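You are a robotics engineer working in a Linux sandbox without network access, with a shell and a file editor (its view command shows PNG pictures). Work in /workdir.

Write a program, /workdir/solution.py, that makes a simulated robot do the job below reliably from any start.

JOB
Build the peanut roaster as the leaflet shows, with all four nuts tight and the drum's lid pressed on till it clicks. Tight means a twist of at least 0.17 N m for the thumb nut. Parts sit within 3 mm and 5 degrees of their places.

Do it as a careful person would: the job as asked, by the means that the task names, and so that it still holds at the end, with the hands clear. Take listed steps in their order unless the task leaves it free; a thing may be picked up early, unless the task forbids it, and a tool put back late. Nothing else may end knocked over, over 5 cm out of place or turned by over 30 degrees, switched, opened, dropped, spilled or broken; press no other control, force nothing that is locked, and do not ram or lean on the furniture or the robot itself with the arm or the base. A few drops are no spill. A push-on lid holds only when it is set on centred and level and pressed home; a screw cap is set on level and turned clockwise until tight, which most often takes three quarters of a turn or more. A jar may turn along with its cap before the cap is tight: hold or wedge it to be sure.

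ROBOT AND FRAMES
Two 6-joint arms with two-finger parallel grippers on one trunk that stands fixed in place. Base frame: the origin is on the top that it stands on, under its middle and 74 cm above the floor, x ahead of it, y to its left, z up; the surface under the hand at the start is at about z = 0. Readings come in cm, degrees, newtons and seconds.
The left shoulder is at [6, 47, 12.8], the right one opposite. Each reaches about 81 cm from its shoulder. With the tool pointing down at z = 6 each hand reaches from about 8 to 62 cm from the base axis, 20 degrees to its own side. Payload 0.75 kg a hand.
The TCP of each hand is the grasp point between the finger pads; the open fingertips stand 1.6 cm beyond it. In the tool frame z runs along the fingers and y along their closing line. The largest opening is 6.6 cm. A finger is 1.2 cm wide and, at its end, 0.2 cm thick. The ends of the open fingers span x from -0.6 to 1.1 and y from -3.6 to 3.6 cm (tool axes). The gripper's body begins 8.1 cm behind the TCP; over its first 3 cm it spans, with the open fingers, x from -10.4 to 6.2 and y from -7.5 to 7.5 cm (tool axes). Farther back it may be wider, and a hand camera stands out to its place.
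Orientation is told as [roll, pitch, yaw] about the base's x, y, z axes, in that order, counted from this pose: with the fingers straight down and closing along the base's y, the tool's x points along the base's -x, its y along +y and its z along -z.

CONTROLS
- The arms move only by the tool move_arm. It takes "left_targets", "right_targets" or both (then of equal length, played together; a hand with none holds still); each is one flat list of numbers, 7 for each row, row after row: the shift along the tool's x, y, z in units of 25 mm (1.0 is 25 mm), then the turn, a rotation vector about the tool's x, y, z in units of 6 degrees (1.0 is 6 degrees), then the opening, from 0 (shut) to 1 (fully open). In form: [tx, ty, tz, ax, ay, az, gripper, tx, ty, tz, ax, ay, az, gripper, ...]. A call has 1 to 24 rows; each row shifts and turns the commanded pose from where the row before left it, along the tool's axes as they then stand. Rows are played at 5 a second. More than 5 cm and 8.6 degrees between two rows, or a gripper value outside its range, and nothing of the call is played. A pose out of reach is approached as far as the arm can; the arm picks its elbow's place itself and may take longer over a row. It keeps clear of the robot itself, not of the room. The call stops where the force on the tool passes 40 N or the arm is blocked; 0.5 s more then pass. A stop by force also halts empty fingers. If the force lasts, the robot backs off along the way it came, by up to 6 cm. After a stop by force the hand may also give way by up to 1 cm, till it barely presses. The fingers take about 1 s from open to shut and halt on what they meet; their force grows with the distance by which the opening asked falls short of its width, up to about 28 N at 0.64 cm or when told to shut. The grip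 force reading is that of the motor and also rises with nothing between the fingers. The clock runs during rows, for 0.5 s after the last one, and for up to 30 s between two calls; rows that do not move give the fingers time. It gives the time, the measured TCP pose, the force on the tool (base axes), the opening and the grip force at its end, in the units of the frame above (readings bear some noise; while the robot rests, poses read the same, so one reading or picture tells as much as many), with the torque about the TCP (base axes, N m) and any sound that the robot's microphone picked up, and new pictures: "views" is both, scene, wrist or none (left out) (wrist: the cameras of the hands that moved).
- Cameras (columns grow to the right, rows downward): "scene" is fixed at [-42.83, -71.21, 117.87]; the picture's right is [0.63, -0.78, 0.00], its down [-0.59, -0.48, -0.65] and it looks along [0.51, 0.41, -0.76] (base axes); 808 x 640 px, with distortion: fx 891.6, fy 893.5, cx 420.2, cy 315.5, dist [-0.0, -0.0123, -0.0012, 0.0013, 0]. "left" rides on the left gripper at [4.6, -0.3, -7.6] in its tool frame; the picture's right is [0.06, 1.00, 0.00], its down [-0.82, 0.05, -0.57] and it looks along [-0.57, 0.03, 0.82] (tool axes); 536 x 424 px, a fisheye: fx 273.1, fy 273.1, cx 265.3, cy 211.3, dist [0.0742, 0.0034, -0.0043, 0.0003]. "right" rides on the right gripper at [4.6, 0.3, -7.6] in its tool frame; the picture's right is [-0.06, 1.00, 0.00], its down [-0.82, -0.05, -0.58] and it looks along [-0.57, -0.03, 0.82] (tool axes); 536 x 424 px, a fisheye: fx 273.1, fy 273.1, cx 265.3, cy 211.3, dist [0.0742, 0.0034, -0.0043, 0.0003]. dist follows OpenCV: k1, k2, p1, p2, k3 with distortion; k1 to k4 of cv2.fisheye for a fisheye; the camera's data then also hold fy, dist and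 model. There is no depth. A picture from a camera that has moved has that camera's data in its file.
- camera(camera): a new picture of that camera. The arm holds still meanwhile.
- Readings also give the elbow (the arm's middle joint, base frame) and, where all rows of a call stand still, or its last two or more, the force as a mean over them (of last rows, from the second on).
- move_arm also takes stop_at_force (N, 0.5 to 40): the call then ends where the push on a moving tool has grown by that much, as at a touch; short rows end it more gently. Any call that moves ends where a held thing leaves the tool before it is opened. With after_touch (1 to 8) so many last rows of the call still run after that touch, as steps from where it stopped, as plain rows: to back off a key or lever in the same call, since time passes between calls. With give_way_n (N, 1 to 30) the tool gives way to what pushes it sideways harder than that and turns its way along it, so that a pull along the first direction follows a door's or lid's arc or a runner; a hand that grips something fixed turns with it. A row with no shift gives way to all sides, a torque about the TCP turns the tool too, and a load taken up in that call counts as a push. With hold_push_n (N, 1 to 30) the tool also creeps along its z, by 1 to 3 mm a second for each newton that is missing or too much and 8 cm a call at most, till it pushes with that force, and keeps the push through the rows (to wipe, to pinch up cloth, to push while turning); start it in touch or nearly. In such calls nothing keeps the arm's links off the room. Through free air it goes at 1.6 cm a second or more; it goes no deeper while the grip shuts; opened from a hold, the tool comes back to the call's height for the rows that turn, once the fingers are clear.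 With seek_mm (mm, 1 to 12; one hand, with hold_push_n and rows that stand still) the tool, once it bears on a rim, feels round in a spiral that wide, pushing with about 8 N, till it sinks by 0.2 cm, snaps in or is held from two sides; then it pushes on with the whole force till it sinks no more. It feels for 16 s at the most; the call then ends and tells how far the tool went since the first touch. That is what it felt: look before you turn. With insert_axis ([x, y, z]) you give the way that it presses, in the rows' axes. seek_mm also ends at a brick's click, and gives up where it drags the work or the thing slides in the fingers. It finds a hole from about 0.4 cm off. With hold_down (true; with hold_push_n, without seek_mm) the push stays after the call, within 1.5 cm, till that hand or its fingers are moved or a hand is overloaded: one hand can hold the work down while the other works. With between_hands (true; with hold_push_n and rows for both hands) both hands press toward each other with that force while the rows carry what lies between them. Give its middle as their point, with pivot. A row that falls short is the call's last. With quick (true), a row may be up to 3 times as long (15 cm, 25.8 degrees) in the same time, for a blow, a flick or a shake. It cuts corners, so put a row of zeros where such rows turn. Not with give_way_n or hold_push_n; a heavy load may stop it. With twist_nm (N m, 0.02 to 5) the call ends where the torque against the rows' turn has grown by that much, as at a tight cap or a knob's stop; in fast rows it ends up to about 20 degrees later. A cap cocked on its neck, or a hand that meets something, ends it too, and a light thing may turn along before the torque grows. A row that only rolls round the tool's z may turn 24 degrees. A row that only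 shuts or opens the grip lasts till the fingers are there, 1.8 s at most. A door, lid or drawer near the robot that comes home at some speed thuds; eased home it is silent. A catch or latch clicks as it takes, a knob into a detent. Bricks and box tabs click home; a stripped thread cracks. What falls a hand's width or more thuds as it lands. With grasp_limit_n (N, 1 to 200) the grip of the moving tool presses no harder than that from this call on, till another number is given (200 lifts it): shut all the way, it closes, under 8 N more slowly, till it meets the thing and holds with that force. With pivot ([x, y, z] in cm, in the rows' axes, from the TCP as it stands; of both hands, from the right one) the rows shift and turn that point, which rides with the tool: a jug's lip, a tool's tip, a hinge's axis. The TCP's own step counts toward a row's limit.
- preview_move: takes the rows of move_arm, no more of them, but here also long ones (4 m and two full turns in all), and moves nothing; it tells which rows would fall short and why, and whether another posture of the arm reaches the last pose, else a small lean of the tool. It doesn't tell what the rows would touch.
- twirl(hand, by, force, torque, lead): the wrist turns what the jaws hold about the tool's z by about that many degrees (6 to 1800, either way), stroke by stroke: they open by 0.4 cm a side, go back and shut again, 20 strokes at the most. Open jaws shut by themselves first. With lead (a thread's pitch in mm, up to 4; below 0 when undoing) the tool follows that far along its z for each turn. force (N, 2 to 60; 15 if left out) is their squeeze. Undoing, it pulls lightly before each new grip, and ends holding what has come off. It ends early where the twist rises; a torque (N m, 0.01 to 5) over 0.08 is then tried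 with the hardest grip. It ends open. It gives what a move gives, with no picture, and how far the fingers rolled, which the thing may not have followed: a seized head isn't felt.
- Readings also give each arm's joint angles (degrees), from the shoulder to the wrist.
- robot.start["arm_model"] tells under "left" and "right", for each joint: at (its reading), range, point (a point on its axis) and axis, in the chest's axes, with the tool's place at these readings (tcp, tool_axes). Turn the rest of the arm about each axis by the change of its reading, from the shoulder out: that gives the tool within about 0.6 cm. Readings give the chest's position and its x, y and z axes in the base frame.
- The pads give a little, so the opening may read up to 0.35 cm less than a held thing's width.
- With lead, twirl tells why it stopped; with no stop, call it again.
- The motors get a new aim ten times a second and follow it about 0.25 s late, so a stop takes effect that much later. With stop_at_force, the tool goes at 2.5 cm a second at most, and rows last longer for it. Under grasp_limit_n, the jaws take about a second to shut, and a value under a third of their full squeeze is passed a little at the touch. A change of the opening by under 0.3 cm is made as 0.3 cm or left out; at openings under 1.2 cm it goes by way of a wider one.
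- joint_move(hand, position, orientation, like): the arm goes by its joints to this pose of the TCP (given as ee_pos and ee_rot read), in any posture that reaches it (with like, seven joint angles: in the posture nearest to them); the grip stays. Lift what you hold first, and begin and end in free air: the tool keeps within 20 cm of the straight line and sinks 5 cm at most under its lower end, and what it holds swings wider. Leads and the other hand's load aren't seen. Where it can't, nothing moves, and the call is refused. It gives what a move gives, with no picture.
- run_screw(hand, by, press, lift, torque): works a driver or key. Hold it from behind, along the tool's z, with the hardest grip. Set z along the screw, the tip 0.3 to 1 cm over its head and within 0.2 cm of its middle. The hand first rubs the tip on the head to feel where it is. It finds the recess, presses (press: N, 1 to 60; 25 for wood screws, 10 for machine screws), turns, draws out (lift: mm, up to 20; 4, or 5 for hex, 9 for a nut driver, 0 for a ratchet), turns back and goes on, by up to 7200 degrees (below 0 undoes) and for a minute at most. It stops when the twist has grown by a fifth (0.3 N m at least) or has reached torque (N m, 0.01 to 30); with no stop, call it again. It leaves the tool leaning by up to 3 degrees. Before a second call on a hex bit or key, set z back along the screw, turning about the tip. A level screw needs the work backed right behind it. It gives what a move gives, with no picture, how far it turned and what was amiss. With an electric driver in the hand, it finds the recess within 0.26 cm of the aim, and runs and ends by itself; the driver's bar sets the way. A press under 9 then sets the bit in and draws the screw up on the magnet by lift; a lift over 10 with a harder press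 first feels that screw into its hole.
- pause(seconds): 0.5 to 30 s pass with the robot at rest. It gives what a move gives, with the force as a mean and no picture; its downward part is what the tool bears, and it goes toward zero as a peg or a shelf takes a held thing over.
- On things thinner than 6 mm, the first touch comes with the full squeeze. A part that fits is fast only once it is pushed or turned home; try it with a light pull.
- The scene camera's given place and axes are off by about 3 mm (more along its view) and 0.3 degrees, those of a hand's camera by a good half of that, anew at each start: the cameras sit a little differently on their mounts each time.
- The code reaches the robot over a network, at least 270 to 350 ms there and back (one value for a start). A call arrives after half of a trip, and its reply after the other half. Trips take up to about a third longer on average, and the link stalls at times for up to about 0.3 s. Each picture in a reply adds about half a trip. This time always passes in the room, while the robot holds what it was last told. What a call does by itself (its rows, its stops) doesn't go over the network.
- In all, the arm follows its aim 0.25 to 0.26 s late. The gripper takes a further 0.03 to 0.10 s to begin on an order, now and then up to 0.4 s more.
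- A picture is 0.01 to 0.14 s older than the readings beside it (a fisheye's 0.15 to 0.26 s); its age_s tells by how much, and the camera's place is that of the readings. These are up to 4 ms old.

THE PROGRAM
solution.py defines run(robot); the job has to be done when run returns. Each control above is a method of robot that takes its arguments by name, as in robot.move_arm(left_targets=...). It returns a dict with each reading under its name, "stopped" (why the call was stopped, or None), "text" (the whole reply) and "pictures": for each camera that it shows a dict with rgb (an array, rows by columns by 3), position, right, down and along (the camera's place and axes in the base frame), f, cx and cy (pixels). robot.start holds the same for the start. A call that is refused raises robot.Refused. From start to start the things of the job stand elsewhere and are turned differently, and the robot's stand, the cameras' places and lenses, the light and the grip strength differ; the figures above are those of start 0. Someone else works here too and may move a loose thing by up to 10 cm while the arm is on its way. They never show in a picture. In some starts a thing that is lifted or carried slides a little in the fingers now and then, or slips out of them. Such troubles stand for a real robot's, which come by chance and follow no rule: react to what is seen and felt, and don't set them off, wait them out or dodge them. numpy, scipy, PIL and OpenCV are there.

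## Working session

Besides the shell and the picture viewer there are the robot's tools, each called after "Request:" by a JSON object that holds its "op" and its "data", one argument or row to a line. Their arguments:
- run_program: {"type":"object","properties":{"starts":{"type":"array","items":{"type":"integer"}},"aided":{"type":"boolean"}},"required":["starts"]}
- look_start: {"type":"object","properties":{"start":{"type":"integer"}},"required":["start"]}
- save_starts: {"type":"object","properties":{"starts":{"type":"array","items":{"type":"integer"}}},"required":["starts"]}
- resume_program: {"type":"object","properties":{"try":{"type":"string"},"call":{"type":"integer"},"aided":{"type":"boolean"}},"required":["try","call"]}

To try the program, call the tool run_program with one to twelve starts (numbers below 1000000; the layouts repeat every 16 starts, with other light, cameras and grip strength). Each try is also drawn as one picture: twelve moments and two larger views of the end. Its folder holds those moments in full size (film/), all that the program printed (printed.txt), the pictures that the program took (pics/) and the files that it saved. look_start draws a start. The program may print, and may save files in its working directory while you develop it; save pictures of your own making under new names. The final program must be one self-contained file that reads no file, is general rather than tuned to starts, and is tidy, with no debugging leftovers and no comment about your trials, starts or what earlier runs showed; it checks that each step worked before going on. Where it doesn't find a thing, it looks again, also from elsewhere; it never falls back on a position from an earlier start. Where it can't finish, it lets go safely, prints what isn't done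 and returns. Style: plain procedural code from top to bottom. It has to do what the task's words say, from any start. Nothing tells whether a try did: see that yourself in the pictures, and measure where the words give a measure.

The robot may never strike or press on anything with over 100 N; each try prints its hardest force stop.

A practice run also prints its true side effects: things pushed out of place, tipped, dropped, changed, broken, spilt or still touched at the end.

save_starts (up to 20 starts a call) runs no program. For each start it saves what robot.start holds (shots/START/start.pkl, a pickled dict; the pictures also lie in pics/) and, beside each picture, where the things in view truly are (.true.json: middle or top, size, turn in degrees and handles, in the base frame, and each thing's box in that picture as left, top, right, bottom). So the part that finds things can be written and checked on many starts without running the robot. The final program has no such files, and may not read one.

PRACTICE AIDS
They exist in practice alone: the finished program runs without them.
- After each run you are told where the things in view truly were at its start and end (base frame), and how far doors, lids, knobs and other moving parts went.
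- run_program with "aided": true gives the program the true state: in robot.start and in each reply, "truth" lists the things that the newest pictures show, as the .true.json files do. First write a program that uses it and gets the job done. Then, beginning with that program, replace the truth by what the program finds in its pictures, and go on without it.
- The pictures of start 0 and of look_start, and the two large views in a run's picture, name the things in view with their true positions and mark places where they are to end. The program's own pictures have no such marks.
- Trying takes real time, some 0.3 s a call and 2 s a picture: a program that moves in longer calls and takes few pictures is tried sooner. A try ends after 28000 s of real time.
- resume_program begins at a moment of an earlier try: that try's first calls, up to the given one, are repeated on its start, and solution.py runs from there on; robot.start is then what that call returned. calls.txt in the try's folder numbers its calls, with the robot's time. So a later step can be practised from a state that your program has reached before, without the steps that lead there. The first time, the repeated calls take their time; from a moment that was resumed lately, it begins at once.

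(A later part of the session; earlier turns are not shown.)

```bash
cd /workdir && cat src/h_plan.py
```

```text
# ---------------------------------------------------------------- room and routes

PARK = np.array([10.0, -15, 105, 0, 90, 0])
CHANCE = np.random.default_rng(0)


def other_hand(hand):
    return HANDS[1 - HANDS.index(hand)]


def body_of(thing):
    return body(SHAPES[thing["kind"]], thing["pose"])


def middle_of(thing):
    return apply(thing["pose"], SHAPES[thing["kind"]]["middle"])


def known_but(*things):
    return [thing for thing in WORLD["things"] if not thing.get("lost") and not any(thing is other for other in things)]


def arm_bodies(hand, q):
    """The arm at these joint readings, with what it holds."""
    arm = ARMS[hand]
    tool = true_tool(arm["errors"], hand, q)
    bodies = hand_bodies(tool, max(arm["opening"], arm["held"]["width"] if arm["held"] else 0)) + link_bodies(hand, q)
    return bodies + ([body(SHAPES[arm["held"]["part"]["kind"]], tool @ arm["held"]["grip"])] if arm["held"] else [])


def surroundings(*leave_out):
    """Everything but the arms, what they hold and the things to leave out."""
    leave_out += tuple(arm["held"]["part"] for arm in ARMS.values() if arm["held"])
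    fixed = [(TABLE, np.eye(4)), (BACK_WALL, np.eye(4)), (POLE, np.eye(4)), (WALL, shift(y=WORLD["wall"]))]
    fixed += [(ARM_FOOT, shift(*SHOULDERS[hand][:2])) for hand in HANDS]
    return [body(*item) for item in fixed] + [body_of(thing) for thing in known_but(*leave_out)]


def obstacles_for(hand):
    return surroundings() + arm_bodies(other_hand(hand), read_joints(other_hand(hand)))


def strain(hand, tools):
    """How awkward these tool poses are for the arm; endless where it cannot take them."""
    q, lean = joints_to(hand, tools), np.arccos(np.clip(-tools[..., 2, 2], -1, 1))
    near_limits = np.exp((JOINT_LOW - q) / 7) + np.exp((q - JOINT_HIGH) / 7)
    cost = lean ** 2 + near_limits @ [1, 1, 2, 1, 2, 1] + (q[..., 3] / 120) ** 2 + (q[..., 5] / 300) ** 2
    room = body_room(hand, tools)
    return np.where(within_reach(hand, q) & (room > -0.5), cost + np.exp(-np.abs(wall_room(hand, q))) + 4 * np.exp(-room), np.inf)


def lifted(hand, q, height):
    """Joint readings that have the tool so much higher, nearer to the shoulder or farther from it where that is needed."""
    tool = true_tool(ARMS[hand]["errors"], hand, q)
    inward = unit((SHOULDERS[hand] - tool[:3, 3]) * [1, 1, 0])
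    pulls = sorted(np.arange(-np.ceil(1.5 * height), 1.5 * height), key=abs)
    higher = joints_to(hand, np.array([shift(*(height * UP + pull * inward)) @ tool for pull in pulls]))
    return next(iter(higher[within_reach(hand, higher) & (np.abs(higher - q).max(axis=1) < 70)]), q)


def is_clear(hand, corners, obstacles, margin, end_margins):
    """Whether the way through the corners keeps its distance, which may be less near its ends."""
    steps = [corners[0]] + short_rows(hand, corners[0], corners[1:], stride=max(1.5, margin), turn=8)
    tools = np.array([tool_at(hand, q) for q in steps])
    wall, foot = wall_room(hand, np.array(steps)), body_room(hand, tools)
    if wall.min() < min(wall[0], 0.1) - 0.1 or foot.min() < min(foot[0], foot[-1], 1.7) - 0.2:
        return False
    gone = np.r_[0, np.cumsum(norm(np.diff(tools[:, :3, 3], axis=0), axis=1))]
    needs = np.minimum(margin, np.minimum(0.6 * end_margins[0] + 0.15 * gone, 0.6 * end_margins[1] + 0.15 * (gone[-1] - gone)))
    order = np.argsort(np.arange(len(steps)) % 4, kind="stable")
    return all(clearance(arm_bodies(hand, steps[i]), obstacles, needs[i]) >= needs[i] for i in order)


def steps_off(hand, q, obstacles, margin, end_margin):
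    """Joint readings in more open space to which the arm can go straight from q: lifted, drawn back or to a side."""
    tool, room = true_tool(ARMS[hand]["errors"], hand, q), clearance(arm_bodies(hand, q), obstacles, 1)
    places = [lifted(hand, q, height) for height in (3, 5, 7, 9, 11, 14)]
    for way in [-tool[:3, 2]] + [unit(spin(z=yaw)[:3, 0] + slope * UP) for yaw in range(0, 360, 45) for slope in (0.4, 1.5)]:
        first, *farther = joints_to(hand, np.array([shift(*distance * way) @ tool for distance in (0.6, 5, 10)]))
        if clearance(arm_bodies(hand, first), obstacles, 1) > room - 0.1:
            places += [place for place in farther if within_reach(hand, place) and np.abs(place - q).max() < 70]
    return [place for place in places if is_clear(hand, [q, place], obstacles, margin, (end_margin, 99))] or [q]


def ways_between(hand, ends, obstacles, margin, end_margins):
    """Corners to try between the two ends of a way, the plainest first."""
    yield []
    for heights in ((4, 4), (8, 8), (4, 12), (12, 4), (14, 14), (22, 22)):
        yield [lifted(hand, q, height) for q, height in zip(ends, heights)]
    exits = [steps_off(hand, q, obstacles, margin, end_margin) for q, end_margin in zip(ends, end_margins)]
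    for number in range(18 if margin > 1 else 90):
        first, last = (CHANCE.choice(places) for places in exits)
        middle = (sum(ends) + PARK * SIGNS[hand] * 2) / 4 + CHANCE.normal(size=6) * [15, 12, 12, 20, 20, 20]
        middle = np.clip(middle, JOINT_LOW + 3, JOINT_HIGH - 3)
        unrolled = [np.r_[middle[:3], end[3], middle[4], end[5]] for end in (first, last)]
        yield [first, *([], [middle], unrolled)[number % 3], last]


def route(hand, goal):
    """Corners of a free way for the arm to the joint readings goal; after a bump it keeps farther off."""
    start, obstacles = read_joints(hand), obstacles_for(hand)
    leaving, arriving = (clearance(arm_bodies(hand, q), obstacles, 3) for q in (start, goal))
    for margin in (3.0 + min(WORLD["bumps"], 4), 1.5, 0.8) if arriving > 0 else ():
        end_margins = min(leaving, 2 * leaving - 0.3) - 0.4 * (leaving < 0.4 and margin < 1), arriving
        for way in ways_between(hand, (start, goal), obstacles, margin, end_margins):
            if is_clear(hand, [start] + way + [goal], obstacles, margin, end_margins):
                return way + [goal]
    raise Trouble("no free way for the %s arm" % hand)


# ---------------------------------------------------------------- grasps

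LIFT = 5.0
ENTRY = {"pan": 0.3, "bar": 0.6, "long": 5.2, "short": 5.2, "bridge": 2.0, "nut": 0.6, "bearing": 2.25, "drum": 1.6, "lid": 0.75}


def pinches(points, closing, width, depths, cost=0.0, tilts=range(-180, 180, 15), final=True, middle=0.35):
    """Grasps that close along one direction at these points of a part, with the tips so deep beyond them.

    Only with a final one is the part set into its seat.
    """
    closing, found = np.array(closing, float), []
    down = -UP if closing[2] == 0 else np.array([0.0, 1.0, 0.0])
    for point in points:
        for way in (closing, -closing):
            upright = pose(point, np.c_[np.cross(way, down), way, down])
            found += [{"frame": upright @ spin(y=tilt) @ shift(-middle, 0, depth - 1.5), "width": width, "final": final,
                       "shallow": depths[0] < 0.25,
                       "cost": cost + 0.03 * point[0] ** 2 + 1.5 * (depths[0] - depth) + 0.5 * np.radians(tilt if final else 0) ** 2}
                      for tilt in tilts for depth in depths]
    return found


def all_grasps():
    x_axis, y_axis, z_axis = np.eye(3)
    around = [spin(z=yaw)[:3, 0] for yaw in range(0, 180, 15)]
    leaning, along = range(-60, 61, 10), (0, -1.8, 1.8, -3.4, 3.4)
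    grasps = {
        "bar": pinches([(x, 0, 1.2) for x in along], y_axis, 0.8, (0.7, 0.35, -0.05))
        + pinches([(x, 0, 1.0) for x in along], z_axis, 2.0, (0.2, 0), final=False)
        + pinches([(x, 0, 1.21) for x in (-4.45, 4.45)], z_axis, 1.58, (0.2, 0), final=False),
        "pan": pinches([(x, y, 1.3) for x in (0, -3.2, 3.2) for y in (-4.25, 4.25)], y_axis, 0.3, (0.65,), tilts=leaning)
        + pinches([(x, 0, 1.3) for x in (-7.1, 7.1)], x_axis, 0.3, (0.65,), tilts=leaning),
        "bridge": pinches([(0, 0, 2.9)], y_axis, 1.36, (1.0,)) + pinches([(0, 0, 4.4)], x_axis, 4.14, (0.9, 0.4), 0.2)
        + pinches([(x, 0, 0.38) for x in (-3.6, 3.6)], y_axis, 2.0, (0.22,), 1.0, final=False)
        + pinches([(x, 0, 0.38) for x in (-3.6, 3.6)], z_axis, 0.75, (0.6,), 1.0, final=False),
        "bearing": pinches([(0, 0, 0.65)], y_axis, 2.2, (0.4,), tilts=range(-120, 121, 15))
        + pinches([(0, 0, 1.6)], x_axis, 2.2, (0.8, 0.3), 1.0, final=False)
        + pinches([(0, 0, 1.4)], x_axis, 3.2, (0.6, 0.1), 0.5, [side * tilt for side in (-1, 1) for tilt in range(30, 151, 15)], False)
        + pinches([(-1.1, 0, 1.8), (1.1, 0, 1.8)], y_axis, 2.2, (0.5,), 1.0, final=False),
        "nut": [grasp for way in around for grasp in pinches([(0, 0, 1.0)], way, 2.4, (0.45,), tilts=[0], middle=0.3)
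                + pinches([(0, 0, 0.95)], way, 2.4, (0.4,), 12, (-20, -10, 10, 20))
                + pinches([(0, 0, 0.95)], way, 2.4, (0.4,), 0.2, [tilt for tilt in range(-180, 180, 10) if tilt], False)]
        + pinches([(0, 0, 0.75)], z_axis, 1.5, (0.55,), 0.5, final=False),
        "lid": [grasp for way in around for grasp in pinches([(0, 0, 1.95)], way, 1.4, (0.6,), tilts=leaning)
                + pinches([(0, 0, 0.6)], way, 4.62, (0.3,), 1.0, range(-180, 180, 15), False)],
        "drum": [grasp for way in around for grasp in pinches([(0, 0, 5.15)], way, 4.06, (0.7, 0.3), abs(way[1]), range(-90, 91, 10))]}
    for kind, places, end in (("long", along, 7.2), ("short", (0, -1.5, 1.5, -3, 3), 4.3)):
        other_edges = [(x, 0, 1.1) for x in places[::2] + places[3:4]] + [(x, 0, z) for x in (-end, end) for z in (1.1, 4.0)]
        middles = [(x, 0, 2.55) for x in places + (-0.8 * end, 0.8 * end)]
        grasps[kind] = (pinches([(x, 0, 4.0) for x in places], y_axis, 0.3, (1.1,))
                        + pinches(other_edges, y_axis, 0.3, (1.1,), 0.3, range(-180, 180, 30), False)
                        + pinches(middles, z_axis, 5.1, (0.03,), 0, (-180, -165, -15, 0, 15, 165), False))
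    return {kind: [grasp for grasp in choices if all(fits_round(kind, grasp["frame"], grasp["width"] + spare) for spare in (0.4, 1.4))]
            for kind, choices in grasps.items()}


def fits_round(kind, tool, opening):
    """Whether the open hand, at this pose in a part's frame, is clear of the part."""
    return clearance(hand_bodies(tool, min(opening, OPEN)), [body(SHAPES[kind], np.eye(4))], 0.06) > 0.05


GRASPS = all_grasps()


def grasp_costs(hand, frame, grasps):
    """What it costs the hand to hold a part at this pose by each of the grasps, and to lift it."""
    low = frame @ np.array([grasp["frame"] for grasp in grasps])
    high = shift(z=LIFT) @ low
    smooth = np.abs(joints_to(hand, high) - joints_to(hand, low)).max(axis=1) < 30
    return np.where(smooth & (low[:, 2, 2] < -0.15), (strain(hand, low) + strain(hand, high)) / 2, np.inf)


def grasp_room(hand, kind, frame, grasp, obstacles, spare_widths):
    """The cost of the hand's nearness to other things in this grasp, the best opening of its fingers and their way out."""
    tool, best, in_hand = frame @ grasp["frame"], (np.inf, None, None), "part" in grasp
    links = link_bodies(hand, joints_to(hand, tool))
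    for spare in spare_widths:
        opening, touch = min(grasp["width"] + spare, OPEN), 0
        least = clearance(hand_bodies(tool, opening), obstacles, 0.3)
        if least <= 0.06:
            least, touch = clearance(hand_bodies(shift(z=0.25) @ tool, opening), obstacles, 0.3), 2
        closing = hand_bodies(shift(z=0.125 * touch) @ tool, grasp["width"] + 0.2)
        if least <= 0.06 or not (in_hand or fits_round(kind, grasp["frame"], opening)) or clearance(closing, obstacles, 0.05) <= 0:
            continue
        aboves = [clearance(hand_bodies(shift(z=height) @ tool, opening) + links, obstacles, 1.0) for height in (0.8, 2.5, LIFT)]
        above, touch = min(aboves), touch + 6 * (aboves[-1] < 0.8)
        for way, bother in ((UP, 0), (-tool[:3, 2], 0.3)) if above > 0.1 else ():
            tools = np.array([shift(*distance * way) @ tool for distance in (0.8, 1.6, 3, 4.5)])
            off_part = in_hand and way is not UP or all(fits_round(kind, each, opening) for each in inv(frame) @ tools)
            if off_part and (way is UP or np.isfinite(strain(hand, tools)).all()
                             and all(clearance(hand_bodies(each, opening), obstacles, 0.1) >= 0.1 for each in tools)):
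                cost = touch + bother + 0.03 / least + 0.4 / above + 0.8 / spare - 0.9
                best = min(best, (cost, opening, way), key=lambda option: option[0])
                break
        if best[0] < 0.3:
            break
    return best


def cheapest(costs, extra_cost, best=np.inf, slack=0.05):
    """About the least sum, if under best, of a known cost and an extra one that is dear to work out, and its place in costs."""
    where = None
    for flat in np.argsort(costs, axis=None):
        at = np.unravel_index(flat, costs.shape)
        if costs[at] >= best - slack:
            break
        total = costs[at] + extra_cost(*at)
        if total < best:
            best, where = total, at
    return best, where


def remembered(function):
    known = {}
    return lambda *key: known[key] if key in known else known.setdefault(key, function(*key))


def picks_of(part, frame):
    """For each hand, the grasps for the part at this pose (None: the one it is held by), their costs and a check of their room."""
    kind, obstacles = part["kind"], surroundings(part)

    def picks(hand):
        if frame is None:
            held = ARMS[hand]["held"]
            return [dict(held, frame=inv(held["grip"]))], np.zeros(1), lambda number: (0.0, None, None)
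        grasps = GRASPS[kind]
        costs = grasp_costs(hand, frame, grasps) + [grasp["cost"] for grasp in grasps]
        tools = frame @ np.array([grasp["frame"] for grasp in grasps])
        for missed in part.get("misses", []):
            costs += 1.5 * (norm((tools - missed)[:, :3] * [1, 1, 1, 0.2], axis=(1, 2)) < 0.7)
        return grasps, costs, remembered(lambda number: grasp_room(hand, kind, frame, grasps[number], obstacles, (2.2, 1.4, 0.8, 0.45)))

    return {hand: picks(hand) for hand in HANDS if frame is not None or ARMS[hand]["held"]}


def places_of(hand, part, grasps, targets, final):
    """The costs of setting the part down at each target by each grasp, and a check of their room."""
    obstacles = surroundings(part)
    costs = np.array([grasp_costs(hand, target, grasps) for target in targets])
    if final:
        tools = shift(z=ENTRY[part["kind"]]) @ np.array(targets)[:, None] @ np.array([grasp["frame"] for grasp in grasps])
        elbows = np.array([joints_to(hand, row)[:, 2] for row in tools])
        rolls = np.array([[angle_between(target[:3, 2], UP)] for target in targets])
        swings = bool(ARMS[hand]["held"] and ARMS[hand]["held"]["failures"])
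        costs = 2 * costs + np.exp((52 - elbows) / 14) + 20 * (1 + tools[..., 2, 2]) ** 2 + (0.05 + 0.1 * swings) * rolls + 2 * (rolls > 5)
        costs += np.where([grasp["final"] for grasp in grasps], 0, np.inf)
    return costs, remembered(lambda t, g: grasp_room(hand, part["kind"], targets[t], grasps[g], obstacles, (1.4, 0.8)))


def pick_plan(cost, hand, grasp, room):
    return {"cost": cost, "hand": hand, "grasp": grasp, "opening": room[1], "way in": room[2]}


def plan_direct(part, picks, targets, final):
    """The best way for one hand to take the part, by one of the picks, to one of the targets."""
    best = {"cost": np.inf}
    for hand, (grasps, pick_costs, pick_room) in picks.items():
        if not np.isfinite(pick_costs).any():
            continue
        own_turns = [spin(z=-heading(grasp["frame"][:3, 1]) * (part["kind"] in ROUND)) for grasp in grasps]
        turned = [dict(grasp, frame=turn @ grasp["frame"]) for grasp, turn in zip(grasps, own_turns)]
        costs, place_room = places_of(hand, part, turned, targets, final)

        def crowding(t, g):
            return pick_room(g)[0] + (place_room(t, g)[0] if pick_room(g)[0] < np.inf else 0)

        cost, at = cheapest(costs + pick_costs, crowding, best["cost"], 0.15)
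        if at:
            best = {**pick_plan(cost, hand, grasps[at[1]], pick_room(at[1])), "target": targets[at[0]] @ own_turns[at[1]],
                    "number": at[0], "release": place_room(*at)[1], "way out": place_room(*at)[2], "final": final}
    return best


def free_spots(part, count):
    """Places on the bare table, within reach of both arms, where there is room for the part and the fingers."""
    obstacles, radius = surroundings(part)[1:], SHAPES[part["kind"]]["radius"]
    probe = make_shape([lathe([(radius, 0.2), (radius, 3)], sides=12)], spacing=1)
    worth = {}
    for place in FLOOR[20:100:3, 96:178:3].reshape(-1, 3):
        reach = max(norm((place - SHOULDERS[hand])[:2]) for hand in HANDS)
        room = clearance([body(probe, pose(place))], obstacles, 4.5)
        if room > 1 - 0.4 * max(radius - 3, 0):
            worth[tuple(place)] = room - 0.4 * max(reach - 52, 0) - 0.3 * max(15 - place[0], 0) - 0.02 * reach
    found = []
    for place in sorted(worth, key=worth.get, reverse=True):
        if len(found) < count and all(norm(np.subtract(place, other)) > 4 for other in found):
            found.append(place)
    return found


def stops_at(part, place, rest):
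    """The poses, turned all round, in which the part has room to lie so at this place."""
    shape, obstacles = SHAPES[part["kind"]], surroundings(part)[1:]
    stops = [resting(part["kind"], spin(z=yaw) @ rest, place, 0) for yaw in range(0, 360, 30)]
    stops = [shift(z=-apply(stop, shape["corners"])[:, 2].min()) @ stop for stop in stops]
    return [stop for stop in stops if clearance([body(shape, stop)], obstacles, 0.6) >= 0.6]


# How a part may be set down for a while, the better ways first; from the first so many it falls upright.
STOPOVERS = {"nut": (3, [spin(x=tilt) for tilt in (0, 20, -20, 42, -42, 90, -90, 180)]),
             "lid": (5, [spin(x=tilt) for tilt in (0, 25, -25, 50, -50, 135, -135)]),
             "bridge": (3, [spin(x=tilt) for tilt in (0, 12, -12, 86, -86)]), "pan": (1, [np.eye(4)]),
             "bearing": (3, [spin(x=tilt) for tilt in (0, 15, -15, 90, -90)] + [spin(y=90), spin(y=-90), spin(x=180)])}


def plan_stopover(part, picks, targets):
    """The best way to set the part down where it can be taken to its targets, or else where it lies more as it should."""
    kind, best, places = part["kind"], {"cost": np.inf}, free_spots(part, 3)
    upright, rests = STOPOVERS[kind]
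    better = [stop for place in places[:1] for rest in rests[:upright] for stop in stops_at(part, place, rest)]
    for number, rest in enumerate(rests):
        for place in places:
            stops = stops_at(part, place, rest)
            for _ in range(min(len(stops), 1 if number < upright and kind in ROUND else 4)):
                plan = plan_direct(part, picks, stops, False)
                if plan["cost"] >= best["cost"]:
                    break
                stop = stops.pop(plan["number"])
                settled = resting(kind, spin(z=heading(stop[:3, 0])), place, 0) if number < upright else stop
                next_picks = picks_of(part, settled)
                onward = plan_direct(part, next_picks, targets, True)["cost"]
                if onward > 12 and number >= upright and better:
                    onward = min(onward, 12 + plan_direct(part, next_picks, better, False)["cost"])
                plan["cost"] += min(onward, 40 + number) + 0.5 * (number > 0)
                best = min(best, plan, key=lambda plan: plan["cost"])
                if onward < 16:
                    break
        if best["cost"] < 24:
            break
    return best


MEETINGS = np.array([pose(place, turn) for place in ((17, 0, 16), (22, 0, 24), (30, 0, 26))
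                     for turn in Rotation.random(1500, random_state=0).as_matrix()])


def plan_meeting(kind, giver, given, taken):
    """The best pose in the air for a part that the giver holds by one grasp and the other hand is to take by another."""
    taker, obstacles = other_hand(giver), surroundings()
    hands = hand_bodies(given["frame"], given["width"] + 1.5)
    room = min(clearance(hand_bodies(taken["frame"] @ shift(z=-back), min(taken["width"] + spare, OPEN)), hands, 1.5)
               for back, spare in ((0, 0), (0, 2), (2.5, 2), (5, OPEN)))
    if room < 0.5:
        return np.inf, None
    frames = MEETINGS @ shift(*-SHAPES[kind]["middle"])
    tools = {giver: frames @ given["frame"], taker: frames @ taken["frame"]}
    costs = sum(strain(hand, tools[hand] @ shift(z=-back)) for hand in HANDS for back in (0, 6)) / 4 + 0.06 * (MEETINGS[:, 2, 3] - 16)

    def crowding(number):
        arms = [hand_bodies(tools[hand][number], 2) + link_bodies(hand, joints_to(hand, tools[hand][number])) for hand in HANDS]
        around = arms[0] + arms[1] + [body(SHAPES[kind], frames[number])]
        around += [each for hand in HANDS for each in hand_bodies(tools[hand][number] @ shift(z=-6), OPEN)]
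        free = min(clearance(around, obstacles, 2), clearance(arms[0][2:], arms[1][3:], 2), clearance(arms[0][3:], arms[1], 2))
        return 0 if free >= 2 else np.inf

    cost, at = cheapest(costs, crowding, 4.5)
    return (cost + 2 / room, frames[at]) if at else (np.inf, None)


def plan_handover(part, picks, targets):
    """The best way to pass the part through the air to the hand that sets it down, or failing that just to the other hand."""
    kind, best = part["kind"], {"cost": np.inf}
    for giver, (grasps, pick_costs, pick_room) in picks.items():
        choices = GRASPS[kind]
        costs, place_room = places_of(other_hand(giver), part, choices, targets, True)
        take_costs = np.minimum(costs.min(axis=0), [30 if grasp["final"] else 40 for grasp in choices])
        take_costs += [grasp["cost"] for grasp in choices]
        apart = np.array([not grasp["shallow"] for grasp in choices])
        for back, least in ((-1, min(3, SHAPES[kind]["radius"] - 2.5)), (10, 14)):
            given, taken = ([apply(grasp["frame"], [0, 0, -back]) for grasp in each] for each in (grasps, choices))
            apart = apart & (norm(np.array(given)[:, None] - taken, axis=2) > least)
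        meeting = remembered(lambda g, t: plan_meeting(kind, giver, grasps[g], choices[t]))

        def extra_cost(g, t):
            cost = pick_room(g)[0]
            cost += place_room(costs[:, t].argmin(), t)[0] if cost < np.inf and costs[:, t].min() < 30 else 0
            return cost + meeting(g, t)[0] - 1.5 if cost < np.inf else cost

        cost, at = cheapest(np.where(apart, pick_costs[:, None] + take_costs, np.inf), extra_cost, best["cost"], 1.0)
        if at:
            best = dict(pick_plan(cost, giver, grasps[at[0]], pick_room(at[0])), meeting=meeting(*at)[1], taken=choices[at[1]])
    return best


def holder_of(part):
    return next((hand for hand in HANDS if ARMS[hand]["held"] and ARMS[hand]["held"]["part"] is part), None)


def fair_cost(kind):
    """The cost up to which no better way is looked for; panels go in badly with an outstretched arm."""
    return 5 if kind in PANELS else 12


def plan_for(part, targets, detours=True):
    """The next leg of the part's way to one of the targets."""
    kind, holder = part["kind"], holder_of(part)
    picks = picks_of(part, None if holder else part["pose"])
    plan = plan_direct(part, picks, targets, True)
    plan["cost"] += 2.5 * ARMS[holder]["held"]["failures"] if holder else 0
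    planners = [plan_stopover] if kind in STOPOVERS else [] if kind == "drum" else [plan_handover]
    for planner in planners if detours and plan["cost"] > fair_cost(kind) else ():
        detour = planner(part, picks, targets)
        plan = min(plan, dict(detour, cost=detour["cost"] + fair_cost(kind) / 2), key=lambda plan: plan["cost"])
    return plan


def loose_parts(kind):
    return [thing for thing in known_but() if thing["kind"] == kind and "seat" not in thing]


def easiest(parts, targets):
    """The part that is best taken next, and the plan for it."""
    best, chosen = {"cost": np.inf}, None
    for detours in (False, True):
        for part in sorted(parts, key=lambda part: norm(part["pose"][:3, 3] - targets[0][:3, 3])):
            plan = plan_for(part, targets, detours)
            plan["cost"] += 2 * len(part.get("misses", []))
            if plan["cost"] < best["cost"]:
                best, chosen = plan, part
            if best["cost"] < (12 if detours else fair_cost(part["kind"])):
                return chosen, best
    return chosen, best


def pick_cost(part, frame):
    """About the least that it costs to take the part at this pose."""
    best = np.inf
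    for _, costs, room in picks_of(part, frame).values():
        best = cheapest(costs, lambda number: room(number)[0], best, 1.0)[0]
    return best


def top_points(part):
    """Points on the part as it is seen from above, from its middle outward."""
    middle, steps = middle_of(part), np.arange(-4, 4.1, 0.4)
    columns = middle + np.stack(np.meshgrid(steps, steps, np.arange(5, -3, -0.1), indexing="ij"), axis=-1).reshape(-1, 80, 3)
    inside = (depth_outside(SHAPES[part["kind"]], apply(inv(part["pose"]), columns.reshape(-1, 3))) < 0).reshape(-1, 80)
    tops = [column[hits.argmax()] for column, hits in zip(columns, inside) if hits.any()]
    return sorted(tops, key=lambda top: norm((top - middle)[:2]))


def freeing_shifts(part):
    """The shifts by which a part can slide along the ground, those first after which it is best taken."""
    obstacles = surroundings(part)

    def room(aside):
        return clearance([body(SHAPES[part["kind"]], shift(*(aside + 0.25 * UP)) @ part["pose"])], obstacles, 0.05)

    def cost(aside):
        return min(pick_cost(part, shift(*aside) @ part["pose"]), 20) + 0.3 * norm((middle_of(part) + aside - [16, 0, 0])[:2])

    shifts, least = [spin(z=way)[:3, 0] * distance for distance in (2.5, 5) for way in range(0, 360, 30)], room(0 * UP) - 0.03
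    return sorted((aside for aside in shifts if all(room(share * aside) >= least for share in (0.25, 0.5, 0.75, 1))), key=cost)


def dragging_pose(hand, part, top, aside):
    """A tool pose in which the shut fingers press on this point of a part and can draw it aside, or None."""
    obstacles, across = surroundings(part), np.cross(unit((top - SHOULDERS[hand]) * [1, 1, 0]), UP)
    turns = [spin(*lean * across) @ spin(z=yaw) for lean in (0, 25) for yaw in range(0, 360, 30)]
    tools = np.array([shift(*top) @ turn @ pose(turn=DOWN) @ shift(-0.4, 0, -1.5) for turn in turns])

    def crowding(number):
        hands = [hand_bodies(shift(*(share * aside + 0.4 * UP)) @ tools[number], 0) for share in (0, 0.5, 1)]
        free = min(clearance(hands[0], [body_of(part)], 0.1), *(clearance(bodies, obstacles, 0.1) for bodies in hands))
        return 0 if free >= 0.1 else np.inf

    _, at = cheapest(sum(strain(hand, shift(*each) @ tools) for each in (0 * UP, LIFT * UP, aside)), crowding)
    return tools[at] if at else None


def plan_drag(part):
    """The hand, the tool pose and the shift by which a part that cannot be taken is best drawn free; or None."""
    for aside, top, hand in itertools.product(freeing_shifts(part), top_points(part)[:120:3], HANDS):
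        tool = dragging_pose(hand, part, top, aside)
        if tool is not None:
            return hand, tool, aside
    return None


def seats_in_order():
    """For each step of the leaflet, the kind of part and its pose on the base."""
    ends, posts = (POST_X, -POST_X), [(x, y) for x in (POST_X, -POST_X) for y in (POST_Y, -POST_Y)]
    return ([("pan", shift(z=1))] + [("bar", shift(x, 0, 1.98) @ spin(z=90)) for x in (4.8, 1.6, -1.6, -4.8)]
            + [("long", shift(0, y, 1)) for y in (POST_Y, -POST_Y)] + [("short", shift(x, 0, 1) @ spin(z=90)) for x in ends[::-1]]
            + [("bridge", shift(x, 0, 6.2) @ spin(z=90)) for x in ends[::-1]] + [("nut", shift(x, y, 7.6)) for x, y in posts]
            + [("bearing", shift(x, 0, 9.97) @ spin(z=90)) for x in ends] + [("drum", shift(z=11.3)), ("lid", shift(z=16.45))])


def targets_for(kind, seat):
    """The poses in which a part of this kind may be set into the seat; the drum may be rolled upright afterwards."""
    if kind == "drum":
        return [seat @ spin(x=roll) for roll in sorted(range(-60, 61, 15), key=abs)]
    return [seat @ spin(z=yaw) for yaw in range(0, 360, 15 if kind in ROUND else 180)]
```

```bash
cd /workdir && cat runs/031_start67/printed.txt; sed -n 680,712p runs/031_start67/calls.txt | cut -c1-260; grep -n -i "block" runs/025_start19/notes.txt runs/022_start9/notes.txt runs/019_start0/notes.txt | cut -c1-300
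```

```text
Mishap: the bar lies where it cannot be taken.
A nut is down and tight, at 0.40 N m.
A nut is down and tight, at 0.42 N m.
Mishap: the left arm did not arrive: stopped in row 11 (left hand): the arm was blocked (upper arm on something outside); the commanded pose is now the measured one.
A nut is down and tight, at 0.45 N m.
A nut is down and tight, at 0.30 N m.
The lid has clicked home; the drum lies 1.3 mm and 3 degrees from its place.
680 1321.9 s camera
681 1322.5 s camera
682 1325.3 s move_arm
683 1327.2 s move_arm
684 1327.6 s camera
685 1328.1 s camera
686 1331.9 s move_arm
687 1333.7 s move_arm
688 1335.7 s move_arm
689 1337.4 s move_arm
690 1337.8 s camera
691 1340.0 s move_arm
692 1340.3 s camera
693 1342.0 s move_arm
694 1342.4 s camera
695 1344.1 s move_arm
696 1344.5 s camera
697 1346.2 s move_arm
698 1346.7 s camera
699 1348.3 s move_arm
700 1351.4 s move_arm
701 1353.5 s move_arm
702 1356.5 s move_arm
703 1358.7 s move_arm
704 1361.7 s move_arm
705 1363.8 s move_arm
706 1364.2 s camera
707 1365.8 s move_arm
708 1366.3 s camera
709 1368.0 s move_arm
710 1368.3 s camera
711 1371.6 s move_arm
712 1374.2 s move_arm
runs/025_start19/notes.txt:558:[671 1178s] STOPPED move_arm stopped in row 11 (left hand): the arm was blocked (upper arm on something outside); the commanded pose is now the measured one
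runs/025_start19/notes.txt:559:[672 1184s] TROUBLE the left arm did not arrive: stopped in row 11 (left hand): the arm was blocked (upper arm on something outside); the commanded pose is now the measured one
runs/022_start9/notes.txt:886:[1095 1983s] STOPPED move_arm stopped in row 24 (left hand): the arm was blocked (arm near the robot's body); the commanded pose is now the measured one
runs/022_start9/notes.txt:887:[1096 1992s] TROUBLE the left arm did not arrive: stopped in row 24 (left hand): the arm was blocked (arm near the robot's body); the commanded pose is now the measured one
runs/022_start9/notes.txt:906:[1135 2065s] STOPPED move_arm stopped in row 5 (left hand): the arm was blocked (upper arm on something outside); the commanded pose is now the measured one
runs/019_start0/notes.txt:531:[659 1210s] STOPPED move_arm stopped in row 17 (left hand): the arm was blocked (upper arm on something outside); the commanded pose is now the measured one
runs/019_start0/notes.txt:532:[659 1217s] TROUBLE the left arm was stopped: stopped in row 17 (left hand): the arm was blocked (upper arm on something outside); the commanded pose is now the measured one
runs/019_start0/notes.txt:534:[661 1219s] STOPPED move_arm stopped in row 3 (left hand): the arm was blocked (upper arm on something outside); the commanded pose is now the measured one
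runs/019_start0/notes.txt:535:[661 1220s] TROUBLE the left arm was stopped: stopped in row 3 (left hand): the arm was blocked (upper arm on something outside); the commanded pose is now the measured one
runs/019_start0/notes.txt:537:[663 1222s] STOPPED move_arm stopped in row 3 (left hand): the arm was blocked (upper arm on something outside); the commanded pose is now the measured one
runs/019_start0/notes.txt:538:[663 1223s] TROUBLE the left arm was stopped: stopped in row 3 (left hand): the arm was blocked (upper arm on something outside); the commanded pose is now the measured one
runs/019_start0/notes.txt:540:[665 1225s] STOPPED move_arm stopped in row 3 (left hand): the arm was blocked (upper arm on something outside); the commanded pose is now the measured one
runs/019_start0/notes.txt:541:[665 1227s] TROUBLE the left arm was stopped: stopped in row 3 (left hand): the arm was blocked (upper arm on something outside); the commanded pose is now the measured one
runs/019_start0/notes.txt:543:[667 1229s] STOPPED move_arm stopped in row 3 (left hand): the arm was blocked (upper arm on something outside); the commanded pose is now the measured one
runs/019_start0/notes.txt:544:[667 1230s] TROUBLE the left arm was stopped: stopped in row 3 (left hand): the arm was blocked (upper arm on something outside); the commanded pose is now the measured one
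runs/019_start0/notes.txt:546:[669 1232s] STOPPED move_arm stopped in row 2 (left hand): the arm was blocked (upper arm on something outside); the commanded pose is now the measured one
runs/019_start0/notes.txt:547:[669 1233s] TROUBLE the left arm was stopped: stopped in row 2 (left hand): the arm was blocked (upper arm on something outside); the commanded pose is now the measured one
runs/019_start0/notes.txt:549:[671 1235s] STOPPED move_arm stopped in row 2 (left hand): the arm was blocked (upper arm on something outside); the commanded pose is now the measured one
runs/019_start0/notes.txt:550:[671 1236s] TROUBLE the left arm was stopped: stopped in row 2 (left hand): the arm was blocked (upper arm on something outside); the commanded pose is now the measured one
runs/019_start0/notes.txt:552:[673 1238s] STOPPED move_arm stopped in row 2 (left hand): the arm was blocked (upper arm on something outside); the commanded pose is now the measured one
runs/019_start0/notes.txt:553:[673 1239s] TROUBLE the left arm was stopped: stopped in row 2 (left hand): the arm was blocked (upper arm on something outside); the commanded pose is now the measured one
runs/019_start0/notes.txt:555:[675 1241s] STOPPED move_arm stopped in row 2 (left hand): the arm was blocked (upper arm on something outside); the commanded pose is now the measured one
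runs/019_start0/notes.txt:556:[675 1242s] TROUBLE the left arm was stopped: stopped in row 2 (left hand): the arm was blocked (upper arm on something outside); the commanded pose is now the measured one
runs/019_start0/notes.txt:558:[677 1244s] STOPPED move_arm stopped in row 2 (left hand): the arm was blocked (upper arm on something outside); the commanded pose is now the measured one
runs/019_start0/notes.txt:559:[677 1245s] TROUBLE the left arm was stopped: stopped in row 2 (left hand): the arm was blocked (upper arm on something outside); the commanded pose is now the measured one
runs/019_start0/notes.txt:561:[679 1247s] STOPPED move_arm stopped in row 2 (left hand): the arm was blocked (upper arm on something outside); the commanded pose is now the measured one
runs/019_start0/notes.txt:562:[679 1248s] TROUBLE the left arm was stopped: stopped in row 2 (left hand): the arm was blocked (upper arm on something outside); the commanded pose is now the measured one
```

```bash
cd /workdir && cat src/e_move.py; grep -n "UPPER_LINK\|FORE_LINK\|WALL\|POLE\|ARM_FOOT" src/b_models.py; grep -n -A16 "def find_table_edge" src/g_find.py; cat dev/replay.py
```

```text
# ---------------------------------------------------------------- moving and looking

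OPEN = 6.6
ROW_UNITS = np.array([2.5, 2.5, 2.5, 6.0, 6.0, 6.0])
JOINT_AXES = (2, 1, 1, 2, 1, 2)
LINK_WEIGHTS = ((1, 0.8, 20.0), (3, 0.7, 18.0), (5, 0.9, 9.0))
JOINT_GIVE = np.array([0.0, 0.014, 0.011, 0.07, 0.07, 0.0])
JOINT_DRAG = np.array([0.07, 0.3, 0.3, 0.15, 0.2, 0.2])
SIGNS = {"left": np.array([-1, 1, 1, -1, 1, -1]), "right": np.ones(6)}

ROBOT = {"heard": ""}
ARMS = {}
WORLD = {"things": [], "edge": 57.0, "wall": 59.5, "bumps": 0}


class Trouble(Exception):
    """A step did not work."""


def connect(robot):
    ROBOT.update(link=robot, reply=robot.start)
    for hand in HANDS:
        tool, lens = read_tool(robot.start, hand), robot.start["pictures"][hand]
        told = inv(tool) @ camera_pose(lens)
        ARMS[hand] = {"aim": joints_for(hand, tool), "opening": OPEN, "errors": arm_errors(hand, np.zeros(18)),
                      "held": None, "told mount": told, "mount": told, "way": np.zeros(6), "lag": np.zeros(6), "astray": False,
                      "optics": make_view(lens)}


def call(name, **arguments):
    try:
        ROBOT["reply"] = getattr(ROBOT["link"], name)(**arguments)
    except ROBOT["link"].Refused as refusal:
        for hand in HANDS:
            if hand + "_targets" in arguments:
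                lose_aim(hand)
        raise Trouble("the robot refused: %s" % refusal) from refusal
    ROBOT["heard"] += "".join(said for said in ROBOT["reply"]["text"].split("\n") if said.startswith("heard"))
    return ROBOT["reply"]


def read_joints(hand):
    return joints_for(hand, read_tool(ROBOT["reply"], hand))


def tool_now(hand):
    return true_tool(ARMS[hand]["errors"], hand, read_joints(hand))


def width_now(hand):
    return ROBOT["reply"][hand + "_grip_width"]


def force_now(hand):
    return np.array(ROBOT["reply"][hand + "_ft_force"])


def joints_to(hand, tools):
    return readings_for(ARMS[hand]["errors"], hand, tools)


def aim_view(view):
    """Give the view the camera's pose and the parts of the robot in sight, as they follow from its joint readings."""
    view.update(robot=[], covered={})
    for hand, (q, width) in view["postures"].items():
        tool = true_tool(ARMS[hand]["errors"], hand, q)
        view["robot"] += finger_frames(tool, width)
        if hand == view["hand"]:
            view.update(tool=tool, camera=tool @ ARMS[hand]["mount"])
        elif view["hand"] is None or norm(tool[:3, 3] - tool_at(view["hand"], view["postures"][view["hand"]][0])[:3, 3]) < 40:
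            view["robot"] += [(PALM, tool)] + [link[:2] for link in link_bodies(hand, q) if view["hand"] is None]
    return view


def view_from(hand, picture):
    postures = {each: (read_joints(each), width_now(each)) for each in HANDS}
    if hand:
        postures[hand] = joints_for(hand, camera_pose(picture) @ inv(ARMS[hand]["told mount"])), width_now(hand)
    camera = None if hand else WORLD.get("scene", camera_pose(picture))
    return aim_view(dict(make_view(picture), hand=hand, postures=postures, camera=camera))


def look(hand):
    """A new view from the hand's camera, or with None from the scene camera."""
    return view_from(hand, ROBOT["link"].camera(camera=hand or "scene")["pictures"][hand or "scene"])


def droop(hand, q, way):
    """How far the joints come to rest from their aim, under their load and after turning this way."""
    frames = joint_frames(hand, q)
    load = np.zeros(6)
    for link, weight, reach in LINK_WEIGHTS:
        centre = frames[link][:3, 3] + reach * frames[link][:3, 2]
        for joint in range(link + 1):
            arm, axis = centre - frames[joint][:3, 3], frames[joint][:3, JOINT_AXES[joint]]
            load[joint] += weight * (arm[0] * axis[1] - arm[1] * axis[0])
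    sag = JOINT_GIVE * load
    return sag - (JOINT_DRAG + 0.4 * np.abs(sag)) * way


def short_rows(hand, start, corners, stride=4.6, turn=8.3):
    """Joint poses through the corners that lie no more than a row apart."""
    rows = []
    for corner in corners:
        count = 1
        while True:
            steps = [start + (corner - start) * i / count for i in range(count + 1)]
            tools = [tool_at(hand, q) for q in steps]
            moves = np.array([pose_step(inv(a) @ b) for a, b in zip(tools, tools[1:])])
            excess = max(norm(moves[:, :3], axis=1).max() / stride, norm(moves[:, 3:], axis=1).max() / turn)
            if excess <= 1:
                break
            count = max(count + 1, int(count * excess))
        rows += steps[1:]
        start = corner
    return rows


def drive(paths, stride=4.6, **options):
    """Send each hand in paths through its joint aims; tells whether they all ran without a stop."""
    paths = {hand: short_rows(hand, ARMS[hand]["aim"], corners, stride, min(8.3, 4 * stride)) for hand, corners in paths.items()}
    count = max(map(len, paths.values()))
    for first in range(0, count, 24):
        targets = {}
        for hand, path in paths.items():
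            arm, rows = ARMS[hand], []
            for q in (path + path[-1:] * count)[first:min(first + 24, count)]:
                rows += [*(pose_step(inv(tool_at(hand, arm["aim"])) @ tool_at(hand, q)) / ROW_UNITS), arm["opening"] / OPEN]
                arm["aim"] = q
            targets[hand + "_targets"] = [float(number) for number in rows]
        reply = call("move_arm", views="none", **targets, **options)
        if reply["stopped"] or "out of reach" in reply["text"]:
            for hand in paths:
                lose_aim(hand)
            return False
    return True


def lose_aim(hand):
    """Note that the robot has changed the arm's aim by itself."""
    ARMS[hand].update(aim=read_joints(hand), astray=True, lag=np.zeros(6))


def regain_aim(hand):
    """Set the arm's aim anew, to where it stands in free air."""
    arm, q = ARMS[hand], read_joints(hand)
    aim = q - droop(hand, q, np.zeros(6))
    tool = tool_at(hand, aim)
    try:
        call("joint_move", hand=hand, position=tool[:3, 3].tolist(), like=ROBOT["reply"][hand + "_joint angles"],
             orientation=Rotation.from_matrix(tool[:3, :3] @ DOWN).as_euler("xyz", degrees=True).tolist())
    except Trouble:
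        arm["aim"] = aim
        return
    arm.update(aim=aim, astray=False)


def move(hand, corners, stride=4.6, learnt=True, **options):
    """Take the arm through these joint readings, allowing for its droop and, if learnt, for how it lagged at its last rest."""
    arm, last, aims = ARMS[hand], read_joints(hand), []
    for q in corners:
        arm["way"] = np.where(np.abs(q - last) > 0.1, np.sign(q - last), arm["way"])
        aims.append(q - droop(hand, q, arm["way"]) - learnt * arm["lag"])
        last = q
    return drive({hand: aims}, stride, **options)


def learn_lag(hand, share=1.0):
    """Note how far the arm, at rest in free air, stands from where its droop would have it."""
    arm, q = ARMS[hand], read_joints(hand)
    arm["lag"] = arm["lag"] + share * (q - arm["aim"] - droop(hand, q, arm["way"]) - arm["lag"])


def line(hand, start, end, step=1.5):
    """Joint readings that take the tool straight from one pose to another."""
    change = pose_step(inv(start) @ end)
    count = int(max(norm(change[:3]) / step, norm(change[3:]) / 8)) + 1
    corners = joints_to(hand, np.array([start @ step_pose(change * (i + 1) / count) for i in range(count)]))
    if not np.all((corners > JOINT_LOW - 8) & (corners < JOINT_HIGH + 3)) or wall_room(hand, corners).min() < -0.5:
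        raise Trouble("out of the %s arm's reach" % hand)
    return list(corners)


def set_fingers(hand, opening):
    ARMS[hand]["opening"] = float(np.clip(opening, 0, OPEN))
    return drive({hand: [ARMS[hand]["aim"]]})
104:UPPER_LINK = make_shape([box(-8, -3.5, -3.2, 3.2, 10, 32), box(-3.5, 2.5, -4.5, 4.5, 27, 33)], spacing=2)
105:FORE_LINK = make_shape([box(-2.5, 2.5, -4, 4, 0, 30)], spacing=2)
106:ARM_FOOT = make_shape([lathe([(10.8, 0), (10.8, 1.2)], sides=12), lathe([(7.6, 1.2), (7.6, 8)], sides=12),
109:WALL = make_shape([box(15, 90, 0, 20, 0, 90)], spacing=200)
110:BACK_WALL = make_shape([box(73, 90, -90, 90, 0, 90)], spacing=200)
111:POLE = make_shape([lathe([(6, 0), (6, 70)], sides=8)], spacing=2)
91:def find_table_edge(views):
92-    """How far to the left the table goes."""
93-    table = agreement(views, [evidence(view, "table", []) for view in views], 0)[30:-10].mean(axis=0)
94-    return FLOOR[0, np.argmax(np.cumsum(np.where(FLOOR[0, :, 1] < 50, 1, table))), 1]
95-
96-
97-def spots(views, maps, known, heights, size, count):
98-    """The places on the table where a patch of about this size has the colour, the best first."""
99-    usable = (FLOOR[..., 1] < WORLD["edge"]) & (np.min([norm(FLOOR - SHOULDERS[hand], axis=2) for hand in HANDS], axis=0) < 70)
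100-    usable &= norm(FLOOR, axis=2) > 7
101-    for leaflet in (thing for thing in known if thing["kind"] == "leaflet"):
102-        x, y, _ = np.moveaxis(apply(inv(leaflet["pose"]), FLOOR), 2, 0)
103-        usable &= (x < -0.5) | (np.abs(y) > 21.5)
104-    layers = [np.maximum(agreement(views, maps, height), 0) * usable for height in heights]
105-    layers = [cv2.GaussianBlur(layer, (0, 0), size) - 0.7 * cv2.GaussianBlur(layer, (0, 0), 2.5 * size) for layer in layers]
106-    best, level, found = np.max(layers, axis=0), np.argmax(layers, axis=0), []
107-    while len(found) < count and best.max() > 0.03:
"""load a run's views and a dump; all src loaded"""
import glob,pickle,os,sys
for _f in sorted(glob.glob('/workdir/src/[a-y]_*.py')): exec(open(_f).read())
exec(open('/workdir/dev/state.py').read())
_t=open('/workdir/dev/load.py').read().split('\n',2)[2];exec(_t)
np.set_printoptions(suppress=True,linewidth=220,precision=2)
VERB=[1]
def note(*w):
    if VERB[0]: print(*[("%.2f"%x) if isinstance(x,float) else x for x in w])
class Run:
    def __init__(s,name):
        s.d=f'/workdir/runs/{name}';s.L=pickle.load(open(s.d+'/log.pkl','rb'));s.files={}
        fs={c:sorted(glob.glob(f'{s.d}/pics/*_{c}.png'),key=lambda f:int(os.path.basename(f).split('_')[0])) for c in ('left','right','scene')}
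        first=s.L['start']
        if not fs['left']:
            first=pickle.load(open('/workdir/shots/%d/start.pkl'%(int(name.split('start')[1])%16),'rb'));fs={c:['']*9999 for c in fs}
        elif 'left' in first['pictures'] and first['time']<0.2:
            for c,p in first['pictures'].items(): p['rgb']=cv2.imread(fs[c].pop(0))[:,:,::-1].copy()
        else:
            first=pickle.load(open('/workdir/shots/%s/start.pkl'%name.split('start')[1],'rb'))
            for c in fs:
                k=sum(c in (r.get('pictures') or {}) for _,_,r in s.L['calls']);fs[c]=fs[c][len(fs[c])-k:]
        last=s.L['start'];s.replies={0:last}
        for i,(nm,kw,r) in enumerate(s.L['calls']):
            if 'time' in r: last=r
            s.replies[i+1]=last
            for c,p in (r.get('pictures') or {}).items(): s.files[i+1]=(c,p,fs[c].pop(0),r)
        connect(Fake(first));DEVLOG['calls']=s.L['calls']
    def dump(s,n):
        w,arms,hues,r=pickle.load(open(f'{s.d}/dump_{n}.pkl','rb'))
        WORLD.update(w);TABLE_HUES.update(hues)
        for h in HANDS: ARMS[h].update(arms[h])
        ROBOT['reply']=s.replies[n]
    def at(s,n): ROBOT['reply']=s.replies[n]
    def view(s,n):
        c,p,f,r=s.files[n];p=dict(p,rgb=cv2.imread(f)[:,:,::-1].copy());s.at(n)
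        return dict(view_from(None if c=='scene' else c,p),n=n,truth=r.get('truth'))
    def truth(s,n,word):
        for k in range(n,0,-1):
            t=[t for t in s.L['calls'][k-1][2].get('truth') or [] if word in t['name']]
            if t: return t
DEVLOG={'calls':[]}
def save(name,ims,cols=None):
    cols=cols or len(ims);ims=list(ims)+[np.zeros_like(ims[0])]*(-len(ims)%cols)
    cv2.imwrite(f'/workdir/viz/{name}.png',np.vstack([np.hstack(ims[i:i+cols]) for i in range(0,len(ims),cols)])[:,:,::-1])
def from_checkpoint(R,n):
    R.at(n);w,arms,hues,lens,tag=pickle.load(open(state_key(),'rb'));WORLD.update(w);TABLE_HUES.update(hues)
    for h in HANDS: ARMS[h].update(arms[h])
_o=open('/workdir/dev/off.py').read();exec(_o[_o.index('def draw'):_o.index('def topview')])
```

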